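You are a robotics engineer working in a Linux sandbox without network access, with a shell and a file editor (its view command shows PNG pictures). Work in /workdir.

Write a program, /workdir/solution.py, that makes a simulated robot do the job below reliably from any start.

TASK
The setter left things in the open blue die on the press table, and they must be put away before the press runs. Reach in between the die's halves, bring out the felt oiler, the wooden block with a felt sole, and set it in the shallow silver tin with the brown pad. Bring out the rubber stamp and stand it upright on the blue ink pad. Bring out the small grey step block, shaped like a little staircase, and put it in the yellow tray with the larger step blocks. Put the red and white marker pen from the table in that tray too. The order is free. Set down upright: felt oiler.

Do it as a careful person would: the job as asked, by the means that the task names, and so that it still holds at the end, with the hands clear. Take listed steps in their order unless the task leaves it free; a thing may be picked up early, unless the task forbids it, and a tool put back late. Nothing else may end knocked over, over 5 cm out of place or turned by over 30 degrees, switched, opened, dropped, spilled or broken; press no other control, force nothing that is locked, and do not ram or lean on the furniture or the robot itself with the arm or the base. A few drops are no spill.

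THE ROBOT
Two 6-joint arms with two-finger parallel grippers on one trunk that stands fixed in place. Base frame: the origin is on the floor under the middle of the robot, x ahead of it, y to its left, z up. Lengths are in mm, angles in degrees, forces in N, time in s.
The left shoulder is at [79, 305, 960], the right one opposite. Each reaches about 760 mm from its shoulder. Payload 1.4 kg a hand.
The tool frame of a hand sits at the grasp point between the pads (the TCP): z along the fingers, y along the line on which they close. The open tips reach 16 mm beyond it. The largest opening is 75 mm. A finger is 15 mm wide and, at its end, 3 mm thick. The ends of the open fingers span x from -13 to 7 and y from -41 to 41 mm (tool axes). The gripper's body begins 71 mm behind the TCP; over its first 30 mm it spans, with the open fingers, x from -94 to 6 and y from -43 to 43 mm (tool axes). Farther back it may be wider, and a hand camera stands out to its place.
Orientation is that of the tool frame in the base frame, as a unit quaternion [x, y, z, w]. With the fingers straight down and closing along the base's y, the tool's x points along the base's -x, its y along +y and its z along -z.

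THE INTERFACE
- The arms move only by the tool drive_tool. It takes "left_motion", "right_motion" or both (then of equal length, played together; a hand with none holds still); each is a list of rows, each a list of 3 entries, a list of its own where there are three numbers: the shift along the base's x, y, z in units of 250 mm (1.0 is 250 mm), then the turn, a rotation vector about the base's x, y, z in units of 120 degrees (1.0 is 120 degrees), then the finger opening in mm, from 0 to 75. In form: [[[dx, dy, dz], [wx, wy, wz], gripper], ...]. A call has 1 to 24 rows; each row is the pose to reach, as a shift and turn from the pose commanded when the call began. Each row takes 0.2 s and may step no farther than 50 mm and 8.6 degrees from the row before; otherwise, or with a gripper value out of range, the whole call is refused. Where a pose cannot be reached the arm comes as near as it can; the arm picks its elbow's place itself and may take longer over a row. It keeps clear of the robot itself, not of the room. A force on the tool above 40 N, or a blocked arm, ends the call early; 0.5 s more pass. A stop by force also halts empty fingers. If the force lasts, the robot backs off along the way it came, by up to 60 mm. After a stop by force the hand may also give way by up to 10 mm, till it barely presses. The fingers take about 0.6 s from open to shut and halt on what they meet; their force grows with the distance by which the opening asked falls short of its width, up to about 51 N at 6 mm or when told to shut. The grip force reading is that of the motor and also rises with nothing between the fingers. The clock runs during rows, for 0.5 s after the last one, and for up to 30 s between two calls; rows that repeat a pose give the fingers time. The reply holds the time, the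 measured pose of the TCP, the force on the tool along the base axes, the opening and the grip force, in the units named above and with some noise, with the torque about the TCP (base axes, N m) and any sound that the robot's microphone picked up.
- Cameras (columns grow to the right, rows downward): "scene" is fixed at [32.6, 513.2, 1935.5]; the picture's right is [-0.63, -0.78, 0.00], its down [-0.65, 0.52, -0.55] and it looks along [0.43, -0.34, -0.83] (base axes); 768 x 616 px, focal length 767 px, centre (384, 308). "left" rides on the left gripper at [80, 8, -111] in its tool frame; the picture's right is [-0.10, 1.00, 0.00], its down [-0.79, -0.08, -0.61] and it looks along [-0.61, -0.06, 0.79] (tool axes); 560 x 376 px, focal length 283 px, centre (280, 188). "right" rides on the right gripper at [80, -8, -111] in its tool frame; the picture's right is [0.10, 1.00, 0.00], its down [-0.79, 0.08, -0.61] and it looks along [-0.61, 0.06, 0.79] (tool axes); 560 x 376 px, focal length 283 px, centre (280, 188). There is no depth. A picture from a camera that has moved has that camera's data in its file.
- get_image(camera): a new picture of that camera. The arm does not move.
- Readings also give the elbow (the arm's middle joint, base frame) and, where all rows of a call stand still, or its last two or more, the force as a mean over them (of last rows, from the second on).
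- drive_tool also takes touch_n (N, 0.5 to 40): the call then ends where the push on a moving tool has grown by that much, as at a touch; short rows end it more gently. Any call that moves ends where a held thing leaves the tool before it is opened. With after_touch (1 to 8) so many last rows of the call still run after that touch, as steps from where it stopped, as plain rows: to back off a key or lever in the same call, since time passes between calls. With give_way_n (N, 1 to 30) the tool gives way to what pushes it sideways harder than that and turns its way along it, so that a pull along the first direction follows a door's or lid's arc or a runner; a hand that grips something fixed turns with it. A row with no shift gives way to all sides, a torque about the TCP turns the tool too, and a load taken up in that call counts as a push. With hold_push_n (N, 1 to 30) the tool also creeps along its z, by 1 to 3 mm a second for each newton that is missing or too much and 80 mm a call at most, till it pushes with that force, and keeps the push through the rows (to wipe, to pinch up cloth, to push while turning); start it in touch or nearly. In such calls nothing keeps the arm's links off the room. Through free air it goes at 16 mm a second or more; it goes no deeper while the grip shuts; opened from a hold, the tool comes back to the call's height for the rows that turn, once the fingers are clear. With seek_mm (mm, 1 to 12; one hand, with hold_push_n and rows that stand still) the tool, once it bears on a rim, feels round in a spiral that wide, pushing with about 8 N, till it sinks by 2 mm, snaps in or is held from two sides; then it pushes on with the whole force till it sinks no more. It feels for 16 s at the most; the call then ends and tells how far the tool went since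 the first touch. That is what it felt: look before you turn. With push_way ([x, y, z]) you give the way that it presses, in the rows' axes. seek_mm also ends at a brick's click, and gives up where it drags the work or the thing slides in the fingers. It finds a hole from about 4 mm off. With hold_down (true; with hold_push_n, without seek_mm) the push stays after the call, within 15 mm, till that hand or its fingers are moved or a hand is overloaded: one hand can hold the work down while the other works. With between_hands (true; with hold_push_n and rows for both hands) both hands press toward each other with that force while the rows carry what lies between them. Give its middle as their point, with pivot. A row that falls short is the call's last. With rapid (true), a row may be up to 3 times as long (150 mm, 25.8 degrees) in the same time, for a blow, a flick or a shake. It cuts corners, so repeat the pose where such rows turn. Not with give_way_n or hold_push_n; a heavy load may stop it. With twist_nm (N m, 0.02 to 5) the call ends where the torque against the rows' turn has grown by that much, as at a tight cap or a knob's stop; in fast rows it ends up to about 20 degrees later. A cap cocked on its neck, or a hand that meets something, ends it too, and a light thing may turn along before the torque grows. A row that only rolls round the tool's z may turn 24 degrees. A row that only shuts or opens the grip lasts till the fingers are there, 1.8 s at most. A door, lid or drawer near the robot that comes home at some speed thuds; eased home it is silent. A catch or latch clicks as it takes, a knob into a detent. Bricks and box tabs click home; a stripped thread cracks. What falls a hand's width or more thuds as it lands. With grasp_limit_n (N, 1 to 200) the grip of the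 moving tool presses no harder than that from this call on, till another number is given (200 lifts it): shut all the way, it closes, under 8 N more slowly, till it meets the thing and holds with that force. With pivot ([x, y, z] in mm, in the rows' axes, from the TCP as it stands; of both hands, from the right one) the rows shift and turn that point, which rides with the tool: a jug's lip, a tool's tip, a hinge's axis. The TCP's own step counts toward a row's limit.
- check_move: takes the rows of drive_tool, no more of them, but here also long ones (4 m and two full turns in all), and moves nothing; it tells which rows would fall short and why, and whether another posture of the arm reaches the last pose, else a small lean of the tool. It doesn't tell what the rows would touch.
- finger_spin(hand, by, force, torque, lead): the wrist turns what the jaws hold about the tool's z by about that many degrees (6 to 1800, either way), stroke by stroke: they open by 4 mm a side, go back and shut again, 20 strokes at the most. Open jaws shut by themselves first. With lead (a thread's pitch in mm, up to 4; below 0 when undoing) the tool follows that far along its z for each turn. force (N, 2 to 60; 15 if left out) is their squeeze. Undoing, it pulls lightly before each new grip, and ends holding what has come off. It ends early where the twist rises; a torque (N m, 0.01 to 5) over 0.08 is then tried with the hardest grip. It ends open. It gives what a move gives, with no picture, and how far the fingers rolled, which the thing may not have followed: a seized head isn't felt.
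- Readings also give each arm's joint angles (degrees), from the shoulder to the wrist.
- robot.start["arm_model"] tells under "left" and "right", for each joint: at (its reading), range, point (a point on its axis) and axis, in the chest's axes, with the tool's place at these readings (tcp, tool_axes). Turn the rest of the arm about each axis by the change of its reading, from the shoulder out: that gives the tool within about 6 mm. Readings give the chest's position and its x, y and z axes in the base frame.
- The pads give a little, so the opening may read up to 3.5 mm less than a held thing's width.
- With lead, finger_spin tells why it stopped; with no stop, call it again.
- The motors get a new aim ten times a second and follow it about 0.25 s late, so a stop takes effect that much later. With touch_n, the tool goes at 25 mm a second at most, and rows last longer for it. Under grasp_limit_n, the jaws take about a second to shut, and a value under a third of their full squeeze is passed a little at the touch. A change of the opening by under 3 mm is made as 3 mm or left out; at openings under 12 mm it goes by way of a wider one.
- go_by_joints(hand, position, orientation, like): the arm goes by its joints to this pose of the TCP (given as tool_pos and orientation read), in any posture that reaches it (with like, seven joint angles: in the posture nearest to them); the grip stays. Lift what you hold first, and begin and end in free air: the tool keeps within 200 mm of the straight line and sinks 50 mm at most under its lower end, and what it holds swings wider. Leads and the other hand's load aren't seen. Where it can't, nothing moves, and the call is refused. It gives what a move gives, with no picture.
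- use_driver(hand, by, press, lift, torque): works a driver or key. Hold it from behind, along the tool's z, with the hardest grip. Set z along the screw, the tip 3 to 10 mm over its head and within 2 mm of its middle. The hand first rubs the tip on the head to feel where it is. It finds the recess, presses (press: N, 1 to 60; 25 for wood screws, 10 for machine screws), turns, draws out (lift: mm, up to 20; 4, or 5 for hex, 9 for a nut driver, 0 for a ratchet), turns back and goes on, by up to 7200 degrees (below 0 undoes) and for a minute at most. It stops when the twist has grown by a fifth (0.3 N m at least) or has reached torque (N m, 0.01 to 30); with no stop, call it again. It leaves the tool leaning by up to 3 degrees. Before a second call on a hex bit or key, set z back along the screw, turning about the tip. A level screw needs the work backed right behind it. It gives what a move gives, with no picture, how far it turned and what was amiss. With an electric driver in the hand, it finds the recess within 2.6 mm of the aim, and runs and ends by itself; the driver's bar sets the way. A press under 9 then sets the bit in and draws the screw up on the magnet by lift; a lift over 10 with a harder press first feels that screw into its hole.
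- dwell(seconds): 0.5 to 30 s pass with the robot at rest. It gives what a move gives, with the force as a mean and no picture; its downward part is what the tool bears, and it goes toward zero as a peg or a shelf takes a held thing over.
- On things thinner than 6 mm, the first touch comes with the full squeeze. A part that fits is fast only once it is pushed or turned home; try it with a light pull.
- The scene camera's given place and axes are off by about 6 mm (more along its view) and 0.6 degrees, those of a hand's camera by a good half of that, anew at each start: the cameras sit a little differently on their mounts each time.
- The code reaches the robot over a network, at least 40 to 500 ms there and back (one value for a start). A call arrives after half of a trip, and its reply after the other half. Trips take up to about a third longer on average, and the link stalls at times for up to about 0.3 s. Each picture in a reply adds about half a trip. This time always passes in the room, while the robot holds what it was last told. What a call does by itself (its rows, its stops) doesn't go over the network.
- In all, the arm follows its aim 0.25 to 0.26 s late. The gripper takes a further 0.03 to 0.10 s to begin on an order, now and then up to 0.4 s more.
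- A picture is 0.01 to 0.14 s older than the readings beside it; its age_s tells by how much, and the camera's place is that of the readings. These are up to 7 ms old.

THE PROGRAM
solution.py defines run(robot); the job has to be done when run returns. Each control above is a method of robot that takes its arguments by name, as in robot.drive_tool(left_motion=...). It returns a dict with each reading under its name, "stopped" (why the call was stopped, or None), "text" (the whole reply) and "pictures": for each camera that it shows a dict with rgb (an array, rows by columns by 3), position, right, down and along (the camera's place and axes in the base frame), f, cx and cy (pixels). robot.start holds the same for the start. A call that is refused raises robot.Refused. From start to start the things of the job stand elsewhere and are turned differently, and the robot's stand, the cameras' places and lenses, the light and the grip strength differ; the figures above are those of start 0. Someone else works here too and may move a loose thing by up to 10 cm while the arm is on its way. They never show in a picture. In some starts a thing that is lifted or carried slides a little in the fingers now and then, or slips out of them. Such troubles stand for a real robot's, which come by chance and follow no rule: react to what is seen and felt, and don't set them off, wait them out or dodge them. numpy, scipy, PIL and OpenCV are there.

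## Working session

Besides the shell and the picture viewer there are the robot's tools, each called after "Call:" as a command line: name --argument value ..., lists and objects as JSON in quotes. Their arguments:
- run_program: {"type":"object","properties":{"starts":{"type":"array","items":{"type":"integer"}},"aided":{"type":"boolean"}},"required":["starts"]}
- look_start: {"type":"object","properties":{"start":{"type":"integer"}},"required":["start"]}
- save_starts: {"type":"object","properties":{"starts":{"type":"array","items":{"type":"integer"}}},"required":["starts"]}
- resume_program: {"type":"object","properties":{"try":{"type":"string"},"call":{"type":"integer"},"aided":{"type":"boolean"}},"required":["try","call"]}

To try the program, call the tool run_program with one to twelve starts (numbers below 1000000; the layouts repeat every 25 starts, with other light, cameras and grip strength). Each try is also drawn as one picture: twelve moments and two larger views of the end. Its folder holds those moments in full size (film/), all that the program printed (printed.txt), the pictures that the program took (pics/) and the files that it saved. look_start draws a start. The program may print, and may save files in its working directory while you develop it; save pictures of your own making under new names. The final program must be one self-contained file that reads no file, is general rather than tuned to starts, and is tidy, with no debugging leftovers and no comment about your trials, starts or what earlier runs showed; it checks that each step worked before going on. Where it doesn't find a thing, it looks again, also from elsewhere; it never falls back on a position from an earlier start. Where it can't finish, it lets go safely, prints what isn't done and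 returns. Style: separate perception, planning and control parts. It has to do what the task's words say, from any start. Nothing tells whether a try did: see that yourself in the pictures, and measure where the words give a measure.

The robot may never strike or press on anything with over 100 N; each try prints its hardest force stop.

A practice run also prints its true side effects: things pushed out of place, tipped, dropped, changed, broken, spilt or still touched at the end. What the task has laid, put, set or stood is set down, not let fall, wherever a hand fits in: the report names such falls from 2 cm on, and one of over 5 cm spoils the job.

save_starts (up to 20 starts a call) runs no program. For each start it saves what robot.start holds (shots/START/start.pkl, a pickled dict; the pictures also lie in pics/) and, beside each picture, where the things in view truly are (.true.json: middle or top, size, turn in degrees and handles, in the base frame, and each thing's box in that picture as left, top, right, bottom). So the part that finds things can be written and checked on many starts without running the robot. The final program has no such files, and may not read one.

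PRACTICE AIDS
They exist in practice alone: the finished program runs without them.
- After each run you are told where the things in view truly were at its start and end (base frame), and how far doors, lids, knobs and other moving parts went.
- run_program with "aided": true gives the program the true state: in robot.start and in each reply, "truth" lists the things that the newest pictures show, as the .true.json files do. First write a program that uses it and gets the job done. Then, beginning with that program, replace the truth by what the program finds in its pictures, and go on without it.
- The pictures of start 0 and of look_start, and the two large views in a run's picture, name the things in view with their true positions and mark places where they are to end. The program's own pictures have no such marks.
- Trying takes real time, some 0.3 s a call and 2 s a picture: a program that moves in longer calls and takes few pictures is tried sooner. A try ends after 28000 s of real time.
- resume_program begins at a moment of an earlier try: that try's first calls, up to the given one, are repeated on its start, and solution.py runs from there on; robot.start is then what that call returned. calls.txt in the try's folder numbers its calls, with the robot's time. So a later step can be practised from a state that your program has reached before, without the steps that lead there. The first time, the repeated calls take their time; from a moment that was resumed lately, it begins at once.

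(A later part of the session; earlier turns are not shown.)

```bash
cd /workdir; cat src/45_search.py src/47_eyes.py
```

```text
GOOD, SURE = 0.62, 0.76


class Match(namedtuple("Match", "quality pose share rise", defaults=[0.0])):
    """How well a thing fits at a pose, how much of it is in view, and how much higher it seems."""

    @property
    def good(self):
        return self.quality > GOOD and self.share > 0.3

    @property
    def worth(self):
        return self.quality * self.share ** 0.25


NO_MATCH = Match(0.0, None, 0.0)


def find_press(picture):
    """The press in a scene picture, or None; the picture's camera is corrected by it."""
    given, trials = picture.camera, []
    for x, y in grid(range(480, 760, 90), range(-450, 451, 90)):
        guess = Guess.around(Pose([x, y, TABLE_HEIGHT]), [35, 35, 0, 0, 0, 2])
        outline = Outline.of_shape(picture, PRESS, guess, most=250)
        if len(outline) > 80:
            trials.append((Fit(picture, Guess(given), [outline]).coarse(BLURS[:1], 400), guess.pose))
    results = []
    for _, pose in sorted(trials, key=lambda trial: -trial[0])[:4]:
        picture.camera = given
        camera = Guess.around(given, [4, 4, 6, 0.45, 0.45, 0.45], given.R)
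        guess = Guess.around(pose, [15, 15, 0, 0, 0, 1])
        Fit(picture, camera, [Outline.of_shape(picture, PRESS, guess)]).coarse()
        outline = Outline.of_shape(picture, PRESS, guess, most=900)
        Fit(picture, camera, [outline]).fine()
        results.append((outline.quality(picture), guess.pose, camera.pose))
    quality, pose, picture.camera = max(results, key=lambda result: result[0], default=(0, None, given))
    return Body(PRESS, pose) if quality > 0.45 else None


def level_places(bodies, spacing=12.0):
    """Points on the free, level tops of the bodies, as far into the press as a hand can reach."""
    places = []
    for body in bodies:
        for solid in body.shape.solids:
            low, high = solid.low, np.minimum(solid.high, (200, np.inf, np.inf))
            if (high - low)[:2].min() > 40 and body.pose.R[2, 2] > 0.95:
                places.append(body.pose.outward(grid(
                    *[np.arange(low[k] + spacing / 2, high[k], spacing) for k in (0, 1)], [high[2]])))
    places = np.vstack(places)
    places = places[(places[:, 2] > TABLE_HEIGHT - 1) & (places[:, 2] < TABLE_HEIGHT + DIE_HEIGHT + 5)]
    for body in bodies:
        places = places[body.distance(places + 8 * UP) > 4]
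    return places


def sight_spreads(picture, place, spread):
    """Level axes along and across the line of sight, and how loosely a picture fixes each."""
    sight = unit(place - picture.camera.p)
    return about_z(heading(sight)), spread / np.array([max(-sight[2], 0.4), 1.0])


def likely_places(picture, kind, places, screens, count):
    """The places that show a patch of the kind's key paint; without one, the first in view."""
    key = kind.solids[0]
    raised = places + kind.middle[2] * UP
    seen = picture.shows(raised)
    seen[seen] = ~picture.hidden(raised[seen], screens)
    places, raised = places[seen], raised[seen]
    scores, chosen = np.linspace(1, 0.5, len(places)), []
    if kind.key:
        pixels, ring = picture.project(raised)[:, None], about_z(np.arange(0, 360, 45))[:, :2, 0]
        radii = picture.f / picture.depth(raised)[:, None, None] * key.radius
        inner, outer = (picture.read(LAYERS.index(kind.key), pixels + share * radii * ring, 3.0).mean(1)
                        for share in (0.3, 1.5))
        scores = inner - 0.6 * outer
    while len(chosen) < count and len(scores) and scores.max() > 0.08:
        chosen.append(places[scores.argmax()])
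        axes, reach = sight_spreads(picture, chosen[-1], 0.6 * key.radius)
        scores[np.linalg.norm(((places - chosen[-1]) @ axes)[:, :2] / reach, axis=1) < 1] = 0
    return chosen


def blurs_for(picture, kind, pose):
    """The blurs that suit the size at which the thing appears."""
    size = kind.radius * picture.f / max(picture.depth(pose.p), 30)
    return BLURS if size > 55 else BLURS[1:]


def fitted(picture, kind, guess, screens):
    """Move the guess onto the thing in the picture; gives the quality and the share in view."""
    camera = Guess(picture.camera)
    outline = Outline.of_shape(picture, kind, guess, screens, most=150)
    if len(outline) >= 12:
        Fit(picture, camera, [outline]).coarse(blurs_for(picture, kind, guess.pose), 600)
        outline = Outline.of_shape(picture, kind, guess, screens)
    if len(outline) < 12:
        return 0.0, 0.0
    Fit(picture, camera, [outline]).fine((4, 3, 2))
    return outline.quality(picture), outline.share


def match(picture, kind, pose, screens):
    """Fit a thing that rests near the pose and at its height, behind the screens."""
    axes, spreads = sight_spreads(picture, pose.p, 4.0)
    guess = Guess.around(pose, [*spreads, 2, 0, 0, 4], axes)
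    quality, share = fitted(picture, kind, guess, screens)
    return Match(quality, guess.pose.shifted(-guess.value[2] * UP), share, guess.value[2])


def overlaps(body, others, depth=5.0):
    """Whether a body reaches into any of the others."""
    points = np.vstack([body.corners, body.cores])
    return any(other.distance(points).min() < -depth or
               (other.shape is not PRESS and body.distance(other.cores).min() < -1) for other in others)


def search(picture, kind, places, screens, rests, count):
    """The best fit of a thing at any of the places, lying in any of the given ways."""
    trials, key = [], kind.solids[0]
    for place in likely_places(picture, kind, places, screens, count):
        axes, spreads = sight_spreads(picture, place, max(8, key.radius / 4))
        for rest, period in rests:
            for yaw in range(0, period, 20):
                pose = Pose(place, about_z(yaw)) @ rest
                pose = pose.shifted((place - pose.outward(key.middle)) * (1, 1, 0))
                guess = Guess.around(pose, [*spreads, 0, 0, 0, 7], axes)
                outline = Outline.of_shape(picture, kind, guess, most=90)
                if len(outline) >= 12:
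                    fit = Fit(picture, Guess(picture.camera), [outline])
                    score = fit.coarse(blurs_for(picture, kind, pose)[:2], 160)
                    trials.append((score * outline.share ** 0.5, guess.pose))
    trials.sort(key=lambda trial: -trial[0])
    poses = (pose for _, pose in trials if not overlaps(Body(kind, pose), screens, 8))
    results = [match(picture, kind, pose, screens) for pose in itertools.islice(poses, 8)]
    results = [result for result in results if not overlaps(Body(kind, result.pose), screens, 8)]
    return max(results, key=lambda result: result.worth, default=NO_MATCH)


MOST_BLOCKS = 6


class Room:
    """What is known of the press and the loose things; handled ones may have tipped over."""

    def __init__(self, press):
        self.press, self.things, self.blocks, self.handled = press, {}, [], set()

    def bodies(self, without=None):
        return [self.press, *self.blocks,
                *[body for kind, body in self.things.items() if kind is not without]]

    def put(self, kind, pose):
        """Note where a thing is; what lies in the tray goes along with it."""
        if kind is TRAY and TRAY in self.things:
            tray = self.things[TRAY]
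            for body in self.bodies(TRAY)[1:]:
                if within(body.middle, tray):
                    body.pose = pose @ tray.pose.inverse() @ body.pose
        self.things[kind] = Body(kind, pose)


def within(points, tray):
    """Which points are inside the tray, below its rim."""
    return (np.abs(tray.pose.inward(points) - TRAY.middle) < TRAY.corners.max(0) - TRAY.middle).all(-1)


class Eyes:
    """Takes the pictures and keeps the room and the arms' errors up to date from them."""

    def __init__(self, robot, arms):
        self.robot, self.arms = robot, arms
        self.room = self.scene_camera = None

    def _take(self, camera):
        return Picture(self.robot.get_image(camera=camera)["pictures"][camera])

    def learn_mount(self, arm):
        """Find where the camera truly sits on the hand, from the open fingers that it sees."""
        arm.rest(1.0)
        picture = self._take(arm.side)
        arm.stated_mount = arm.linkage.forward(arm.reading).inverse() @ picture.camera
        camera = Guess.around(arm.stated_mount, [3, 3, 4.5, 0.35, 0.35, 0.35], arm.stated_mount.R)
        picture.camera = camera.pose
        fingers = Outline.of_lines(FINGER_LINES * (1, arm.mirror, 1))
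        fit = Fit(picture, camera, [fingers])
        fit.coarse()
        fit.fine()
        quality = fingers.quality(picture)
        log("mount", arm.side, camera.value, round(quality, 2))
        if quality > arm.mount_quality:
            arm.mount, arm.mount_quality = camera.pose, quality

    def scene_picture(self):
        picture = self._take("scene")
        picture.camera = self.scene_camera or picture.camera
        for arm in self.arms:
            middles, radii = arm.balls_at(arm.joints, arm.balls())
            for middle, radius in zip(middles, radii + 10):
                if picture.depth(middle) > 100:
                    picture.cover(middle + radius * about_z(np.arange(0, 360, 45))[:, 0]
                                  @ picture.camera.R.T, 0)
        return picture

    def find_press(self):
        picture = self.scene_picture()
        press = find_press(picture)
        if press:
            self.room, self.scene_camera = Room(press), picture.camera
        return press is not None

    def look_over_scene(self, wanted=()):
        """Check the known things in the scene picture and look for the wanted ones."""
        picture = self.scene_picture()
        seen = self._recognise(picture, wanted, faint=(BLOCK,))
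        if TRAY in seen:
            self._find_blocks(picture, TRAY in wanted)
        return set(seen)

    def look_from_hand(self, arm, wanted=(), near=None):
        """The same with a hand's camera, which also tells where the hand truly is."""
        for _ in range(2):
            picture = self._take(arm.side)
            if arm.note_camera(picture.camera) < 1.5:
                break
        picture.camera = arm.mount
        hand = Body(hand_shape(arm.gap, arm.mirror), Pose())
        if arm.held:
            self._check_grip(picture, arm, hand)
        for body in filter(None, (hand, arm.held)):
            for solid in body.shape.solids:
                picture.cover(body.pose.outward(solid.points), 3)

        room, camera = self.room, arm.camera_guess()
        registered = self._register(picture, camera)
        seen, guesses = self._recognise(picture, wanted, near=near), {}
        for kind, result in seen.items():
            guesses[kind] = Guess.around(result.pose, [20, 20, 0.4, 0, 0, 10])
            guesses[kind].value[2] = result.rise
        outlines = [Outline.of_shape(picture, kind, guess, room.bodies(kind)) for kind, guess in guesses.items()]
        if registered:
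            outlines.append(Outline.of_shape(picture, PRESS, Guess(room.press.pose), room.bodies()[1:], 500))
        if sum(map(len, outlines)) > 20:
            covariance = Fit(picture, camera, outlines).fine((3, 3, 2))
            arm.correct(camera.value, covariance[:len(camera.value), :len(camera.value)])
            for kind, guess in guesses.items():
                room.put(kind, guess.pose.shifted(-guess.value[2] * UP))
        if TRAY in seen:
            self._find_blocks(picture, TRAY in wanted)
        trace(picture, self.room, arm, registered, seen)
        return set(seen)

    def _register(self, picture, camera):
        """Correct a hand camera's pose by the press; tells whether that worked."""
        press, *others = self.room.bodies()
        picture.camera = camera.pose
        for stage in (Fit.coarse, Fit.fine):
            outline = Outline.of_shape(picture, PRESS, Guess(press.pose), others)
            if len(outline) < 40:
                break
            stage(Fit(picture, camera, [outline]))
        else:
            log("  register", round(outline.quality(picture), 2), len(outline), camera.value)
            if outline.quality(picture) > 0.45:
                return True
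        camera.value = 0 * camera.value
        picture.camera = camera.pose
        return False

    def _check_grip(self, picture, arm, hand):
        """Measure how the held thing sits in the fingers, where it may have slid or swung."""
        kind, results = arm.held.shape, []
        for swing in (0, 18, -18, 36, -36, 54, -54, 72, -72):
            guess = Guess.around(Pose(R=turns(LEFT, swing)) @ arm.held.pose, [5, 1.5, 5, 2.5, 6, 2.5])
            quality, share = fitted(picture, kind, guess, [hand])
            results.append(Match(quality - abs(swing) / 600, guess.pose, share))
            if results[-1].quality > SURE:
                break
        best = max(results, key=lambda result: result.quality)
        log("  grip", round(best.quality, 2), round(best.share, 2), len(results), *arm.held.pose.offset(best.pose))
        if best.good:
            arm.held = Body(kind, best.pose)

    def _recognise(self, picture, wanted, faint=(), near=None):
        """The matches of the kinds that the picture shows, each noted at its place."""
        room, seen = self.room, {}
        for kind in LOOSE:
            known, screens = room.things.get(kind), room.bodies(kind)
            if kind is TRAY:
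                screens = [body for body in screens if not (known and within(body.middle, known))]
            result = match(picture, kind, known.pose, screens) if known else NO_MATCH
            gone = result.share > 0.7 and result.quality < 0.4 and kind.key
            if not result.good and (kind in wanted or gone):
                log("  miss", kind.name, round(result.quality, 2), round(result.share, 2))
                result = self._search(picture, kind, screens, known.middle if known else near)
            if known and result.share or kind in wanted:
                log("  see", kind.name, round(result.quality, 2), round(result.share, 2))
            if result.good and (kind not in faint or result.quality > SURE):
                room.put(kind, result.pose)
                seen[kind] = result
        return seen

    def _search(self, picture, kind, screens, near):
        """Look for a thing all over the picture, or only near a point; upright first."""
        places = level_places(screens if kind in CARRIED else screens[:1])
        if kind not in CARRIED:
            places = places[places[:, 2] < TABLE_HEIGHT + 5]
        if near is not None:
            distances = np.linalg.norm(places - near, axis=1)
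            places = places[np.argsort(distances)[:(distances < 240).sum()]]
        count = 6 if kind.key else 45
        result = search(picture, kind, places, screens, kind.rests[:1], count)
        if result.quality < SURE and kind in self.room.handled and len(kind.rests) > 1:
            tipped = search(picture, kind, places, screens, kind.rests[1:], count * 2 // 3)
            result = max(result, tipped._replace(quality=tipped.quality - 0.05), key=lambda result: result.worth)
        return result

    def _find_blocks(self, picture, look_for_more):
        room = self.room
        for block in room.blocks:
            result = match(picture, LARGE_BLOCK, block.pose,
                           [body for body in room.bodies() if body is not block])
            if result.good:
                block.pose = result.pose
        for _ in range(MOST_BLOCKS - len(room.blocks) if look_for_more else 0):
            screens = room.bodies()
            places = level_places(screens[1:], 8.0)
            places = places[within(places, room.things[TRAY])]
            result = search(picture, LARGE_BLOCK, places, screens, LARGE_BLOCK.rests, 3)
            log("  large", round(result.quality, 2), round(result.share, 2))
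            if not result.good:
                break
            room.blocks.append(Body(LARGE_BLOCK, result.pose))
```

```bash
cd /workdir; cat src/50_planning.py
```

```text
# ----------------------------------------------------------------------------
# Planning: where to look from, how to grip, where to set down and which way to go
# ----------------------------------------------------------------------------

# Places to set a thing down: its poses, their costs, the height from which it is
# lowered, the height down to which the hand has to be free, and how far it may lean.
Places = namedtuple("Places", "poses costs hover free lean")
Option = namedtuple("Option", "cost arm grip place")
RELEASE_PLAY = 12.0


def pointing(pitch, yaw):
    """The tool's orientation, raised by pitch from straight down and turned by yaw."""
    return about_z(yaw) @ turns(LEFT, 180 - np.asarray(pitch, float))


def backed_off(tool, share=1.0):
    """The pose from which the hand comes to a grip, and to which it withdraws.

    A level hand also nods there, unless it is high up: that lifts the camera under it.
    """
    level = ramp(-tool.R[..., 2, 0], 0.75, 0.95)
    low = 1 - ramp(tool.p[..., 2] - TABLE_HEIGHT - DIE_HEIGHT, 20, 45)
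    return Pose(tool.p + share * (26 * UP - 60 * tool.R[..., 2]),
                tool.R @ turns(LEFT, 12 * min(share, 1) * level * low))


def pick_poses(tool):
    return [tool, backed_off(tool, 0.4), backed_off(tool), tool.shifted(20 * UP)]


def strain(arm, joints):
    """The cost of postures; without end near the joints' limits and the stretched arm."""
    joints = joints - arm.error[:6]
    margin = np.minimum(joints - arm.linkage.low, arm.linkage.high - joints)
    base, _, elbow, _, swing, roll = np.moveaxis(joints, -1, 0)
    fine = (margin.min(-1) > 3) & (elbow > 27) & (np.abs(swing - 90) < 66) & (np.abs(base) < 110)
    cost = (3 * np.exp(-margin.clip(0) / 7).sum(-1) + 6 * np.exp((27 - elbow) / 9)
            + ((swing - 90) / 40) ** 2 + (roll / 110) ** 2)
    return np.where(fine, cost, np.inf)


def leeway(middles, radii, bodies):
    """How far each ball stays from the bodies, beyond what it has to."""
    points = middles.reshape(-1, 3)
    gaps = np.min([body.distance(points, 80.0) for body in bodies + [STAND]], axis=0)
    return gaps.reshape(middles.shape[:-1]) - radii - 8 * ramp(radii, 3, 20)


def clearances(arm, joints, hand, bodies):
    return leeway(*arm.balls_at(joints, hand), bodies)


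def crowding(slack, radii):
    """The cost of the balls' leeway; without end where one has none."""
    weights = 1.2 + 3 * ramp(radii, 12, 21)
    return np.where(slack.min(-1) > -0.5, np.exp(-slack.clip(0) / 7) @ weights, np.inf)


def cheapest(arm, tools, costs, passing, hand, bodies):
    """The tool poses that the arm can take and pass, best first, as (cost, index)."""
    costs = costs + strain(arm, arm.joints_for(tools))
    order, few = np.argsort(costs)[:min(np.isfinite(costs).sum(), 30000)], hand[::-5]
    bounds = np.full(len(costs), np.inf)
    for first in range(0, len(order), 3000):
        batch = order[first:first + 3000]
        middles = passing(tools[batch])[0].outward(few[:, :3])
        bounds[batch] = costs[batch] + 2.5 * crowding(leeway(middles, few[:, 3], bodies), few[:, 3])
    order, ready = np.argsort(bounds)[:min(np.isfinite(bounds).sum(), 3000)], []
    for first in range(0, len(order), 100):
        batch = order[first:first + 100]
        while ready and ready[0][0] < bounds[batch[0]] + 4 + first / 100:
            yield heapq.heappop(ready)
        joints = np.stack([arm.joints_for(poses) for poses in passing(tools[batch])], 1)
        strains = strain(arm, joints)
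        fine = np.isfinite(strains).all(1)
        if fine.any():
            middles, radii = arm.balls_at(joints[fine], hand)
            totals = (costs[batch[fine]] + strains[fine].max(1) - strains[fine, 0]
                      + crowding(leeway(middles, radii, bodies).min(1), radii))
            for total, index in zip(totals, batch[fine]):
                if np.isfinite(total):
                    heapq.heappush(ready, (total, index))
    yield from sorted(ready)


class FloorMap:
    """How far each point of a level surface is from its rim and from what stands on it."""

    CELL, CORNER, CELLS = 2.0, np.array([100.0, -1300.0]), (1300, 500)

    def __init__(self, bodies, level):
        free = np.zeros(self.CELLS, np.uint8)
        parts = [(body.pose.outward(solid.points), solid) for body in bodies for solid in body.shape.solids]
        for points, solid in sorted(parts, key=lambda part: part[0][:, 2].max()):
            top = points[:, 2].max()
            if top > level - 2.5 and points[:, 2].min() < level + 130:
                cv2.fillConvexPoly(free, cv2.convexHull(self._cells(points)),
                                   int(top < level + 2.5 and solid.paint != "black"))
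        self.room = cv2.distanceTransform(free, cv2.DIST_L2, 3) * self.CELL

    def _cells(self, points):
        cells = ((points[..., :2] - self.CORNER) / self.CELL).round()
        return cells.astype(np.int32)

    def room_at(self, points):
        cells = self._cells(points).clip(0, np.array(self.CELLS[::-1]) - 1)
        return self.room[cells[..., 1], cells[..., 0]]


class Planner:
    def __init__(self, room, arms):
        self.room, self.arms = room, arms

    def _free_places(self, kind, frame, points, rests, least, wanted):
        """Poses at the points of the frame that leave some room around the thing."""
        floor = FloorMap(self.room.bodies(kind), frame.outward(points[0])[2])
        points = frame.outward(points)
        points = points[floor.room_at(points) > least + 8]
        poses, costs = [], []
        for (rest, cost), yaw in itertools.product(rests, range(0, 360, 15)):
            trials = Pose(points, frame.R @ about_z(yaw)) @ rest
            clearance = floor.room_at(trials.outward(kind.skin)).min(-1)
            poses.append(trials[clearance > least])
            costs.append(cost + 10 * np.exp((least - clearance[clearance > least]) / wanted))
        return Pose.joined(poses), np.concatenate(costs)

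    def goals(self, kind, home):
        """The places at which a thing counts as put away in its home."""
        frame = self.room.things[home].pose
        if home is TRAY:
            rests = [kind.resting_on(sole) for sole in turns(AHEAD, np.arange(-120, 121, 10)) @ DOWN]
            heights = np.array([rest.outward(kind.middle)[2] for rest in rests])
            points = grid(range(-66, 67, 6), range(-96, 97, 4), [4])
            return Places(*self._free_places(kind, frame, points, list(zip(rests, heights - heights.min())),
                                             2, 6), hover=88, free=10, lean=40)
        yaws = grid((0, 180) if home is INK_PAD else (0, 90, 180, 270), (-16, -8, 0, 8, 16))
        costs = (yaws[:, 1] / 8) ** 2 + 4 * (yaws[:, 0] % 180 > 0)
        return Places(frame @ Pose(home.solids[0].high * UP, about_z(yaws.sum(1))), costs,
                      hover=55, free=0, lean=40)

    def waysides(self, kind, near):
        """Free places on the table at which a thing can be left for another grip."""
        points = grid(TABLE_EDGE + np.array([50, 65, 80, 110, 150, 190]), range(-900, 901, 15), [0])
        rests = [(rest, 12 * (rest.R[2, 2] < 0.9)) for rest, _ in kind.rests[:3]]
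        poses, costs = self._free_places(kind, self.room.press.pose, points, rests, 8, 12)
        return Places(poses, costs + np.linalg.norm(poses.p - near, axis=1) / 100,
                      hover=55, free=0, lean=110)

    def is_free(self, arm, pose, margin=5.0):
        """Whether the arm can take the pose with some room to spare."""
        joints = arm.joints_for(pose)
        return bool(np.isfinite(strain(arm, joints))
                    and clearances(arm, joints, arm.balls(), self.room.bodies()).min() > margin)

    def below(self, point):
        """Where a thing that falls from the point comes to lie."""
        places = level_places([self.room.press])
        places = places[places[:, 2] < max(point[2], TABLE_HEIGHT + 5)]
        return places[np.linalg.norm((places - point)[:, :2], axis=1).argmin()] + 15 * UP

    def picks(self, arm, thing, most=36):
        """The best grips with which the arm can take the thing, as (cost, index)."""
        kind = thing.shape
        return list(itertools.islice(cheapest(
            arm, thing.pose @ kind.grips, kind.grip_costs, pick_poses,
            hand_balls(kind.opening(kind.widths.max())), self.room.bodies(kind)), most))

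    def placings(self, arm, kind, grips, costs, places, width):
        """The ways to set a thing down with any of the grips, best first."""
        def passing(tool):
            low = tool.shifted(places.free * UP)
            return [low, backed_off(low, 0.3), backed_off(low, 0.6), backed_off(low),
                    low.shifted(places.hover * 0.4 * UP), tool.shifted(places.hover * UP)]

        down = -np.einsum("pk,gk->pg", places.poses.R[:, 2], grips.R[..., 2])
        near = np.linalg.norm(places.poses.p - arm.linkage.points[0], axis=1)[:, None] < 720
        place, grip = np.nonzero((down > np.cos(np.radians(places.lean))) & near)
        totals = costs[grip] + places.costs[place] + 8 * (1 - down[place, grip])
        kept = np.argsort(totals)[:120000]
        place, grip = place[kept], grip[kept]
        for cost, k in cheapest(arm, places.poses[place] @ grips[grip], totals[kept], passing,
                                hand_balls(min(FULL_OPENING, width + RELEASE_PLAY)), self.room.bodies(kind)):
            yield Option(cost, arm, grip[k], places.poses[place[k]])

    def _options(self, thing, places):
        """The ways to bring the thing to one of the places in one grip, best first."""
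        def with_arm(arm):
            kind, picks = thing.shape, self.picks(arm, thing, 150 if len(places.poses) < 100 else 36)
            if picks:
                costs, indices = map(np.array, zip(*picks))
                for option in self.placings(arm, kind, kind.grips[indices], costs, places,
                                            kind.widths[indices].max()):
                    yield option._replace(grip=indices[option.grip])

        return heapq.merge(*map(with_arm, self.arms), key=lambda option: option.cost)

    def first_move(self, thing, goals, stops):
        """The first grip of a way to the goals with so many stops on the table, or None."""
        if not stops:
            return next(self._options(thing, goals), None)
        tried, plans = [], []
        for option in self._options(thing, self.waysides(thing.shape, goals.poses.p.mean(0))):
            if any(far < 70 and angle < 35 for far, angle in map(option.place.apart, tried)):
                continue
            tried.append(option.place)
            rest = self.first_move(Body(thing.shape, option.place), goals, stops - 1)
            if rest:
                plans.append(option._replace(cost=option.cost + rest.cost))
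            if len(plans) >= (4 if stops == 1 else 1) or len(tried) >= 16:
                break
        return min(plans, key=lambda option: option.cost, default=None)

    def viewpoints(self, target, ignoring):
        """Poses from which a hand's camera sees the point, best first, as (arm, pose)."""
        options, bodies = [], self.room.bodies()
        spots = target + np.vstack([np.eye(3), -np.eye(3)]) * (25, 25, 12)
        for arm in [arm for arm in self.arms if arm.held] or self.arms:
            pitch, yaw, distance = grid(range(0, 80, 5), range(-45, 46, 15), range(210, 380, 32)).T
            R = pointing(pitch, yaw + heading(target - arm.linkage.points[0]))
            sight = R @ arm.mount.R @ unit(np.array([0, -0.33, 1]))
            eyes = target - distance[:, None] * sight
            tools = Pose(eyes - R @ arm.mount.p, R)
            costs = (2 / np.maximum(-sight[:, 2], 0.05) + np.abs(distance - 240) / 30
                     + 3 * arm.parked + np.abs(yaw) / 30)
            for cost, k in itertools.islice(cheapest(
                    arm, tools, costs, lambda tool: [tool, tool.shifted(-15 * UP)], arm.balls(), bodies), 25):
                hidden = np.min([body.entry(eyes[k], spots) for body in self.room.bodies(ignoring)], 0) < 0.97
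                options.append((cost + 25 * hidden.mean(), arm, tools[k]))
        return [option[1:] for option in sorted(options, key=lambda option: option[0])]

    def route(self, arm, goal):
        """A smooth, free path of joint angles from the arm's posture to the goal, or None."""
        start, hand, bodies = arm.joints, arm.balls(), self.room.bodies()
        random = np.random.default_rng(0)
        t = np.linspace(0, 1, 31)[:, None]
        line = start + t * (goal - start)
        bows = np.hstack([3 * t * (1 - t) ** 2, 3 * t ** 2 * (1 - t)])
        ends = clearances(arm, line[[0, -1]], hand, bodies)
        best = (np.inf, None)
        for spread, count in ((0, 1), (10, 30), (22, 40), (22, 40), (40, 60), (40, 60), (40, 60)):
            bends = random.normal(size=(count, 2, 6)) + random.normal(size=(count, 1, 6))
            paths = line + bows @ (bends * spread * (0.5, 0.8, 0.8, 0.8, 0.3, 0.3))
            worst = strain(arm, paths[:, 2:-2]).max(1)
            paths = paths[np.isfinite(worst) | (spread == 0)]
            if not len(paths):
                continue
            tools = arm.pose_at(paths)
            gone = np.linalg.norm(np.diff(tools.p, axis=1, prepend=tools.p[:, :1]), axis=2).cumsum(1)[..., None]
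            wanted = np.minimum(np.minimum(ends[0] + 0.2 * gone, ends[1] + 0.2 * (gone[:, -1:] - gone)), 22)
            slack = clearances(arm, paths, hand, bodies)
            short = (wanted - slack).max((1, 2)).clip(0)
            costs = gone[:, -1, 0] / 40 + short + np.abs(paths - line).max((1, 2)) / 10
            if arm.held:
                beyond = TABLE_EDGE + 50 - self.room.press.pose.inward(tools.p)[..., 0]
                costs += beyond.max(1).clip(0) / 5
            costs[(slack < np.minimum(wanted - 2, 5)).any((1, 2))] = np.inf
            k = costs.argmin()
            if costs[k] < best[0]:
                best = (costs[k], paths[k], short[k])
            if best[1] is not None and best[2] < (3 if spread < 20 else 8):
                break
        return best[1]
```

```bash
cd /workdir; cat src/60_control.py; cat dev/debug.py dev/mk.sh dev/ed.py
```

```text
# ----------------------------------------------------------------------------
# Control: driving one arm and its fingers
# ----------------------------------------------------------------------------

class Setback(Exception):
    """A step did not work out."""


class Hopeless(Setback):
    """A step failed in every way that there is to take it."""


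class Arm:
    """One arm. error holds what the pictures tell of its joints' offsets and its shift."""

    ROW_LENGTH, ROW_ANGLE, MOST_ROWS = 38.0, 6.8, 22

    def __init__(self, robot, side):
        self.robot, self.side, self.mirror = robot, side, 1 if side == "left" else -1
        chest = Pose(robot.start["chest position"], np.array(robot.start["chest axes"]).T)
        self.linkage = Linkage(robot.start["arm_model"][side], chest)
        self.error, self.covariance = np.zeros(9), np.diag([1.5] + [1.7] * 5 + [7, 7, 3]) ** 2
        self.mount = self.stated_mount = self.held = self.lost_at = None
        self.mount_quality, self.opening, self.parked = -1.0, FULL_OPENING, False
        self._note(robot.start)
        self.last_seen = self.reading

    def _note(self, reply):
        self.reading = np.array(reply[f"{self.side}_joint angles"])[JOINTS]
        self.gap = float(np.clip(reply[f"{self.side}_finger_gap"], 0, FULL_OPENING))
        self.force = np.array(reply[f"{self.side}_contact_force"])

    @property
    def joints(self):
        return self.reading + self.error[:6]

    @property
    def pose(self):
        return self.pose_at(self.joints)

    def pose_at(self, joints):
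        return self.linkage.forward(joints).shifted(self.error[6:])

    def joints_for(self, poses):
        return self.linkage.inverse(poses.shifted(-self.error[6:]))

    def balls(self):
        """Balls that fill the hand and what it holds, in the tool frame."""
        if not self.held:
            return hand_balls(self.gap)
        skin = self.held.pose.outward(self.held.shape.skin[::2])
        return np.vstack([hand_balls(self.gap), np.c_[skin, np.full(len(skin), 3.0)]])

    def balls_at(self, joints, hand):
        middles, radii = self.linkage.balls(joints, hand)
        return middles + self.error[6:], radii

    def note_camera(self, stated):
        """Take the posture from a picture; gives how far the camera has crept since."""
        crept = np.linalg.norm((self.linkage.forward(self.reading) @ self.stated_mount).p - stated.p)
        self.reading = self.linkage.inverse(stated @ self.stated_mount.inverse())
        return crept

    def camera_guess(self):
        """The camera's pose; it grows less sure as the arm moves between pictures."""
        doubt = 0.25 + 0.75 * ramp(np.abs(self.reading - self.last_seen).max(), 0, 60)
        self.covariance = self.covariance + np.diag(doubt * np.array([0.6] * 6 + [1.5] * 3)) ** 2
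        self.last_seen, camera = self.reading, self.pose @ self.mount
        twists = np.vstack([self.linkage.twists(self.joints, camera.p - self.error[6:]), np.eye(3, 6)])
        return Guess(camera, twists, self.covariance)

    def correct(self, change, covariance):
        self.error, self.covariance = self.error + change, covariance

    def rest(self, seconds):
        self._note(self.robot.dwell(seconds=seconds))

    def _drive(self, shifts, spins, **options):
        """One call; tells whether it ran to its end, or else stopped at a touch."""
        rows = [[(shift / 250).tolist(), (spin / 120).tolist(), float(self.opening)]
                for shift, spin in zip(shifts, spins)]
        try:
            reply = self.robot.drive_tool(**{f"{self.side}_motion": rows}, **options)
        except self.robot.Refused as refusal:
            raise Setback(f"the robot refused a move ({refusal})") from None
        self._note(reply)
        record(self, reply, len(rows))
        if self.held and self.gap < 8:
            lost, self.held, self.lost_at = self.held.shape, None, self.pose.p
            raise Setback(f"the {lost.name} slipped out of the fingers")
        if reply["stopped"] and "touch_n" in options and "touch" in reply["stopped"]:
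            return False
        if reply["stopped"]:
            raise Setback(f"the {self.side} arm was stopped ({reply['stopped']})")
        return True

    def follow(self, path, pace=1.0, **options):
        """Go along a path of joint angles, easing in and out of every call."""
        self.parked = False
        path = path - self.error[:6]
        poses = self.linkage.forward(path)
        steps = poses[:-1].inverse() @ poses[1:]
        lengths, angles = Pose().apart(steps)
        effort = np.r_[0, np.maximum(lengths / self.ROW_LENGTH, angles / self.ROW_ANGLE).cumsum()]
        rows = max(2.0, effort[-1] * np.pi / 2 / pace + 1)
        calls = int(np.ceil(rows / self.MOST_ROWS))
        eased = (1 - np.cos(np.linspace(0, np.pi, int(np.ceil(rows / calls)) + 1))) / 2
        for call in range(calls):
            marks = effort[-1] * (call + np.r_[eased, 1, 1]) / calls
            poses = self.linkage.forward(np.transpose([np.interp(marks, effort, angle) for angle in path.T]))
            if not self._drive(*poses[0].offset(poses[1:]), **options):
                return False
        return True

    def slide(self, target, pace=0.6, **options):
        """Move the tool in a straight line."""
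        start = self.pose
        shift, spin = start.offset(target)
        shares = np.linspace(0, 1, 9)
        path = self.joints_for(Pose(start.p + shares[:, None] * shift,
                                    np.array([turn(share * spin) for share in shares]) @ start.R))
        if np.isnan(path).any():
            raise Setback(f"the {self.side} arm cannot reach that far")
        return self.follow(path, pace, **options)

    def settle(self, target, within=2.5):
        """Go to the target and work off what the soft joints leave between it and the tool."""
        for _ in range(5):
            distance, angle = self.pose.apart(target)
            if distance < within and angle < within:
                break
            self.slide(target)
        log("  settled", *self.pose.offset(target))
        if self.pose.apart(target)[0] > within + 10:
            raise Setback(f"the {self.side} arm does not get to its aim")

    def lift(self, height):
        """Raise the tool; a load lets the joints sag, so this may take several goes."""
        start = self.pose
        for _ in range(6):
            self.slide(start.shifted((height + 8) * UP), pace=0.4)
            if self.pose.p[2] > start.p[2] + height:
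                return
        raise Setback(f"the {self.side} hand does not come up")

    def lower(self, target, beyond):
        """Lower the tool until it bears on something; gives how far above the target that is."""
        for _ in range(8):
            height = self.pose.p[2]
            self.slide(target.shifted((min(height - target.p[2], 0) - 7) * UP), touch_n=14.0)
            above = self.pose.p[2] - target.p[2]
            log("  lower", round(above, 1), self.force)
            if height - self.pose.p[2] < 2 or above < -beyond:
                break
        return above

    def set_fingers(self, opening, **options):
        self.opening = opening
        self._drive(np.zeros((3, 3)), np.zeros((3, 3)), **options)


import pickle, time, traceback
np.set_printoptions(precision=1, suppress=True, linewidth=200)
_S = dict(t=0, truth={}, n=0, views=[], c0=time.process_time())
_NAMES = {"yellow tray": "parts tray", "oil tin": "oil pad tin"}
_LIMIT = 1000
_LOG = open("log.txt", "w")
def log(*a):
    print(f"[{_S['n']} {_S['t']:.0f}s]", *a, file=_LOG, flush=True)
    if str(a[0]).startswith(("RESULT", "cpu")): print(*a)
def record(arm, reply, rows):
    _S["t"] = reply["time_s"]
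    extra = ""
    if arm.held and _true(arm.held.shape):
        c = _true(arm.held.shape); extra = f"held {arm.pose.inward(c[0]) - arm.held.middle} z {c[0][2]} {c[1:]}"
    log("    d", arm.side[0], rows, arm.pose.p, round(np.degrees(np.arccos(-arm.pose.R[2, 2]))), "F", arm.force, "gap", arm.gap, extra)
    if reply["stopped"] or reply.get("sound") or "out of reach" in reply["text"]:
        log("  !", reply["stopped"], reply.get("sound"), [l for l in reply["text"].split("\n") if "reach" in l])
def _true(kind):
    return _S["truth"].get(_NAMES.get(kind.name, kind.name))
def note(what, arm, kind, tool):
    log(" ", what, kind.name, "tool", arm.pose.p, "true", _true(kind), "force", arm.force)
def trace(picture, room, arm, registered, seen):
    log("  view", arm.side, registered, "err", arm.error, [(k.name.split()[-1], (room.things[k].middle - _true(k)[0]).round().tolist() if _true(k) else room.things[k].middle.round().tolist()) for k in seen])
    _S["views"].append(dict(n=_S["n"], side=arm.side, camera=(np.array(picture.camera.p), np.array(picture.camera.R)), gap=arm.gap,
        mount=(np.array(arm.mount.p), np.array(arm.mount.R)), truth=dict(_S["truth"]), seen=[k.name for k in seen],
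        held=arm.held and (arm.held.shape.name, np.array(arm.held.pose.p), np.array(arm.held.pose.R)),
        bodies=[(b.shape.name, np.array(b.pose.p), np.array(b.pose.R)) for b in room.bodies()]))
class _Spy:
    def __init__(s, r): s.r = r; s.start = r.start; s.Refused = r.Refused
    def __getattr__(s, name):
        def call(**kw):
            reply = getattr(s.r, name)(**kw); _S["n"] += 1
            for t in reply.get("truth") or []:
                if "centre" in t: _S["truth"][t["name"]] = (np.array(t["centre"]), t.get("yaw"), t.get("tilt"))
            return reply
        return call
_run = run
class _Late(BaseException): pass
def _alarm(*a): raise _Late()
def run(robot):
    import os, signal, threading
    w = threading.Timer(_LIMIT + 60, os._exit, [3]); w.daemon = True; w.start()
    try: signal.signal(signal.SIGALRM, _alarm); signal.alarm(_LIMIT)
    except Exception as e: print("no alarm", e)
    t0 = time.time()
    try: _run(_Spy(robot))
    except (Exception, _Late): print(traceback.format_exc()[-1500:])
    signal.alarm(0); w.cancel()
    log("cpu", time.process_time() - _S["c0"], "real", time.time() - t0)
    pickle.dump(_S["views"], open("views.pkl", "wb"))
#!/bin/bash
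cd /workdir; cat src/[0-9]*.py dev/debug.py > solution.py; python -c "import ast;ast.parse(open('solution.py').read())"
def sub(f,a,b):
    f='/workdir/src/'+f if '/' not in f else f
    s=open(f).read(); assert s.count(a)==1,(f,s.count(a),a); open(f,'w').write(s.replace(a,b,1))
def between(f,a,b,new):
    f='/workdir/src/'+f if '/' not in f else f
    s=open(f).read(); i=s.index(a); j=s.index(b,i) if b else len(s); open(f,'w').write(s[:i]+new+s[j:])
```

```bash
cd /workdir; cat src/70_task.py
```

```text
# ----------------------------------------------------------------------------
# The job
# ----------------------------------------------------------------------------

HOMES = {PEN: TRAY, BLOCK: TRAY, OILER: TIN, STAMP: INK_PAD}
PARKING_HEIGHT = TABLE_HEIGHT + 115
MOST_SETBACKS = 8


def is_home(thing, home):
    """Whether a thing lies in the tray, or stands upright on the pad that is meant for it."""
    if home.shape is TRAY:
        return bool(within(thing.middle, home))
    pose, pad = home.pose.inverse() @ thing.pose, home.shape.solids[0]
    sole = pose.outward(thing.shape.solids[0].points)
    return bool(pose.R[2, 2] > 0.98 and abs(pose.p[2] - pad.high[2]) < 8
                and (np.abs(sole[:, :2]) < pad.high[:2] + 3).all())


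def level_pose(kind, pose, bodies):
    """The pose into which a thing settles when it is let go there."""
    rest = max((rest for rest, _ in kind.rests), key=lambda rest: rest.R[2] @ pose.R[2])
    middle, R = pose.outward(kind.middle), pose.R @ rest.R.T
    places = level_places(bodies)
    places = places[np.linalg.norm((places - middle)[:, :2], axis=1) < 30]
    bottom = pose.outward(kind.corners)[:, 2].min()
    level = places[np.abs(places[:, 2] - bottom).argmin(), 2] if len(places) else bottom
    return Pose([*middle[:2], level], about_z(heading(R[:, 0]))) @ rest


class Job:
    def __init__(self, robot):
        self.arms = [Arm(robot, side) for side in ("left", "right")]
        self.eyes = Eyes(robot, self.arms)
        self.room = self.planner = None
        self.last_places = {}

    # -- moving about

    def parking_joints(self, arm):
        """A posture with the hand swung out to the side, out of the scene camera's way."""
        yaw = 80 * arm.mirror
        place = (arm.linkage.points[0] + 250 * about_z(yaw)[:, 0]) * (1, 1, 0) + PARKING_HEIGHT * UP
        return arm.joints_for(Pose(place, pointing(5, yaw)))

    def travel(self, arm, joints):
        path = self.planner.route(arm, joints)
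        if path is None:
            raise Setback(f"there is no free way for the {arm.side} arm")
        arm.follow(path, 0.7 if arm.held else 1.0)

    def park(self, arms):
        for arm in arms:
            if not arm.parked:
                self.travel(arm, self.parking_joints(arm))
                arm.parked = True

    def go(self, arm, pose):
        """Bring a hand to a pose in free air, with the other arm out of its way."""
        self.park([other for other in self.arms if other is not arm])
        self.travel(arm, arm.joints_for(pose))
        arm.settle(pose, 12)

    # -- looking

    def prepare(self):
        """Swing the arms aside, learn how the cameras sit, and find what is in view."""
        for arm in self.arms:
            if arm.gap < FULL_OPENING - 2:
                arm.set_fingers(FULL_OPENING)
            if arm.pose.p[2] < PARKING_HEIGHT - 10:
                arm.slide(arm.pose.shifted((PARKING_HEIGHT - arm.pose.p[2]) * UP), pace=1.0)
            self.eyes.learn_mount(arm)
            arm.follow(np.linspace(arm.joints, self.parking_joints(arm), 20))
            arm.parked = True
            if arm.mount_quality < 0.7:
                self.eyes.learn_mount(arm)
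        if not any(self.eyes.find_press() for _ in range(3)):
            raise Setback("the press is not in view")
        self.room = self.eyes.room
        self.planner = Planner(self.room, self.arms)
        self.eyes.look_over_scene([kind for kind in LOOSE if kind is not BLOCK])

    def look_at(self, target, wanted, skip=0):
        """Point a hand's camera at a place; tells whether the wanted thing is seen there."""
        views = self.planner.viewpoints(target, wanted)
        if not views:
            return False
        arm, pose = views[min(skip, len(views) - 1)]
        self.go(arm, pose)
        return wanted in self.eyes.look_from_hand(arm, [wanted], target)

    def forget(self, kind):
        if kind in self.room.things:
            self.last_places[kind] = self.room.things.pop(kind).middle

    def locate(self, kind):
        """Find a thing: where it was last, else by the scene camera, else on a tour."""
        def confirmed():
            found = self.look_at(self.room.things[kind].middle, kind, 4)
            if not found:
                self.room.things.pop(kind)
            return found

        press, last = self.room.press.pose, self.last_places.get(kind)
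        die = press.outward(grid([95], (-100, 0, 100), [DIE_HEIGHT + 20]))
        table = press.outward(grid((-90, -220), range(-480, 481, 160), [15]))
        first = [last] if last is not None else die if kind in (BLOCK, OILER, STAMP) else []
        if any(self.look_at(place, kind) and confirmed() for place in first):
            return
        self.park([arm for arm in self.arms if not arm.held])
        if kind in self.eyes.look_over_scene([kind]) and confirmed():
            return
        self.room.handled.add(kind)
        tour = np.vstack([die, table] if kind in CARRIED else [table])
        tour = tour[np.argsort(np.linalg.norm(tour - (die[1] if last is None else last), axis=1))]
        if not any(self.look_at(place, kind) and confirmed() for place in tour):
            raise Hopeless(f"the {kind.name} is nowhere to be seen")

    # -- handling

    def aim(self, arm, kind, grip):
        """Bring the open hand before a thing, looking at it on the way; gives the pose to grip in."""
        planned = self.room.things[kind].pose
        tool = planned @ kind.grips[grip]
        arm.opening = kind.opening(kind.widths[grip])
        shares = [share for share in (2.0, 1.5) if self.planner.is_free(arm, backed_off(tool, share))][:1]
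        for share in shares + [1.0]:
            self.go(arm, backed_off(tool, share))
            if kind not in self.eyes.look_from_hand(arm, [kind]):
                self.forget(kind)
                raise Setback(f"the {kind.name} is not where it was")
            pose = self.room.things[kind].pose
            distance, angle = planned.apart(pose)
            if distance > 20 or angle > 12:
                raise Setback(f"the {kind.name} lies otherwise than was planned for")
            tool = pose @ kind.grips[grip]
        return tool

    def pick(self, arm, kind, grip):
        """Take a thing with the given grip and draw it out into free air."""
        tool, width = self.aim(arm, kind, grip), kind.widths[grip]
        arm.settle(backed_off(tool, 0.55))
        self.room.handled.add(kind)
        if kind is PEN:
            arm.settle(backed_off(tool, 0.14), 3)
            arm.lower(tool, 8)
        else:
            arm.settle(tool)
        note("grip", arm, kind, tool)
        arm.set_fingers(0, grasp_limit_n=kind.squeeze)
        log("  gap", arm.gap, width)
        if not max(8, width - 19) < arm.gap < width + 19:
            raise Setback(f"the fingers missed the {kind.name}")
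        tool = arm.pose
        held = tool.inverse() @ self.room.things.pop(kind).pose
        arm.held = Body(kind, held.shifted(-(held @ kind.grips[grip]).p[1] * LEFT))
        arm.lift(12)
        arm.settle(backed_off(tool), 10)

    def placing(self, arm, places):
        """The best tool pose at which the held thing rests at one of the places, or None."""
        nods = np.array([0, -4, 4, -8, 8])
        grips = arm.held.pose.inverse() @ Pose(R=turns(LEFT, nods))
        option = next(self.planner.placings(arm, arm.held.shape, grips, (nods / 2) ** 2, places, arm.gap), None)
        if option:
            log("  placing", round(option.cost, 1), option.place.p, nods[option.grip], arm.joints_for(option.place @ grips[option.grip]))
        return option and option.place @ grips[option.grip]

    def put_down(self, arm, find_places, look):
        """Carry the held thing over one of the places, look again, and set it down.

        Tells whether there was a place for it.
        """
        places = find_places()
        tool = self.placing(arm, places)
        for _ in range(4):
            if tool is None:
                return False
            self.go(arm, tool.shifted(places.hover * UP))
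            look()
            places, before = find_places(), tool
            distance, angle = (tool @ arm.held.pose).apart(places.poses)
            tool = self.placing(arm, places._replace(costs=places.costs + np.minimum((distance + angle) / 6, 14)))
            if tool is not None and np.less(before.apart(tool), (30, 20)).all():
                break
        else:
            raise Setback(f"the place for the {arm.held.shape.name} keeps changing")
        arm.settle(tool.shifted(places.hover * UP), 4)
        arm.settle(tool.shifted((places.hover - 42) * UP))
        if arm.lower(tool, 14) > places.free * 2 + 12:
            raise Setback(f"something is in the way of the {arm.held.shape.name}")
        self.release(arm)
        return True

    def release(self, arm):
        kind, tool = arm.held.shape, arm.pose
        note("release", arm, kind, arm.pose)
        self.room.put(kind, level_pose(kind, tool @ arm.held.pose, self.room.bodies()))
        arm.held = None
        arm.set_fingers(min(FULL_OPENING, arm.gap + RELEASE_PLAY + 3))
        arm.slide(backed_off(tool), pace=0.45)
        arm.set_fingers(FULL_OPENING)

    def carry_home(self, arm):
        """Set the held thing down in its home and look at it; tells whether the grip allowed that."""
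        kind = arm.held.shape
        home = HOMES[kind]

        def look():
            if home not in self.eyes.look_from_hand(arm, [home]):
                self.forget(home)
                self.locate(home)

        if not self.put_down(arm, lambda: self.planner.goals(kind, home), look):
            return False
        if home is TRAY:
            self.eyes.look_from_hand(arm)
        elif kind not in self.eyes.look_from_hand(arm, [kind]):
            self.forget(kind)
        return True

    def carry_aside(self, arm, wish):
        """Set the held thing down on the free table, as like the wished pose as may be."""
        kind = arm.held.shape

        def places():
            found = self.planner.waysides(kind, wish.p)
            distance, angle = wish.apart(found.poses)
            return found._replace(costs=found.costs + distance / 15 + angle / 8)

        def look():
            self.eyes.look_from_hand(arm)
            self.eyes.look_over_scene()

        if not self.put_down(arm, places, look):
            raise Setback(f"there is no room to set the {kind.name} down")

    def withdraw(self, arm):
        """Draw a hand that is among the things back into free air."""
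        if not arm.held and arm.opening < 10:
            arm.set_fingers(min(FULL_OPENING, arm.gap + 30))
        if not self.planner.is_free(arm, arm.pose, 12):
            for pose in (backed_off(arm.pose), arm.pose.shifted(50 * UP), backed_off(arm.pose, 0.5)):
                if np.isfinite(strain(arm, arm.joints_for(pose))):
                    arm.slide(pose)
                    break
        if not arm.held and arm.opening < FULL_OPENING:
            arm.set_fingers(FULL_OPENING)

    # -- the steps of the job

    def is_done(self, kind):
        things = self.room.things
        return kind in things and HOMES[kind] in things and is_home(things[kind], things[HOMES[kind]])

    def advance(self, kind):
        """Take the next step that brings a thing nearer to its home."""
        home = HOMES[kind]
        if home not in self.room.things:
            return self.locate(home)
        for arm in self.arms:
            if arm.held:
                return self.carry_home(arm) or self.carry_aside(arm, Pose(self.room.things[home].pose.p))
        if kind not in self.room.things:
            return self.locate(kind)
        thing, goals = self.room.things[kind], self.planner.goals(kind, home)
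        for stops in range(3):
            move = self.planner.first_move(thing, goals, stops)
            if move:
                break
        else:
            self.forget(kind)
            raise Setback(f"no grip brings the {kind.name} to the {home.name}")
        log("PLAN", kind.name, stops, move.arm.side, round(move.cost, 1), move.place.p,
            move.arm.joints_for(thing.pose @ kind.grips[move.grip]), move.arm.joints_for(move.place @ kind.grips[move.grip]))
        self.pick(move.arm, kind, move.grip)
        if stops:
            self.carry_aside(move.arm, move.place)

    def put_away(self, kind):
        """Bring one thing to its home, over stops on the table where one grip won't do."""
        setbacks = 0
        for _ in range(MOST_SETBACKS + 10):
            if self.is_done(kind) or setbacks > MOST_SETBACKS:
                break
            try:
                self.advance(kind)
            except Setback as setback:
                print(f"Setback: {setback}.")
                log("SETBACK", setback)
                setbacks += MOST_SETBACKS / 2 if isinstance(setback, Hopeless) else 1
                self.recover(kind)
        self.empty_hands()
        log("RESULT", kind.name, self.is_done(kind))

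    def recover(self, kind):
        for arm in self.arms:
            if not arm.parked:
                with contextlib.suppress(Setback):
                    self.withdraw(arm)
            if arm.lost_at is not None:
                self.last_places[kind], arm.lost_at = self.planner.below(arm.lost_at), None

    def empty_hands(self):
        """Set down whatever is still held, wherever that can be done."""
        for arm in self.arms:
            for _ in range(2):
                if arm.held:
                    with contextlib.suppress(Setback):
                        self.carry_aside(arm, Pose(self.planner.below(arm.pose.p)))
            if arm.held:
                with contextlib.suppress(Setback):
                    arm.lower(arm.pose.shifted((TABLE_HEIGHT - arm.pose.p[2]) * UP), 0)
                with contextlib.suppress(Setback):
                    if arm.held:
                        self.release(arm)

    def review(self):
        """Park the hands and check the places of all things in the scene picture."""
        for arm in self.arms:
            for _ in range(3):
                try:
                    self.park([arm])
                except Setback:
                    with contextlib.suppress(Setback):
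                        self.withdraw(arm)
        self.eyes.look_over_scene()
        return [kind for kind in CARRIED if not self.is_done(kind)]


def run(robot):
    job = Job(robot)
    try:
        job.prepare()
    except Setback as setback:
        print(f"Nothing is done: {setback}.")
        return
    left = CARRIED
    for _ in range(2):
        for kind in left:
            job.put_away(kind)
        left = job.review()
        if not left:
            print("All four things are put away.")
            break
    for kind in left:
        print(f"Not done: the {kind.name} is not in its place, the {HOMES[kind].name}.")
```

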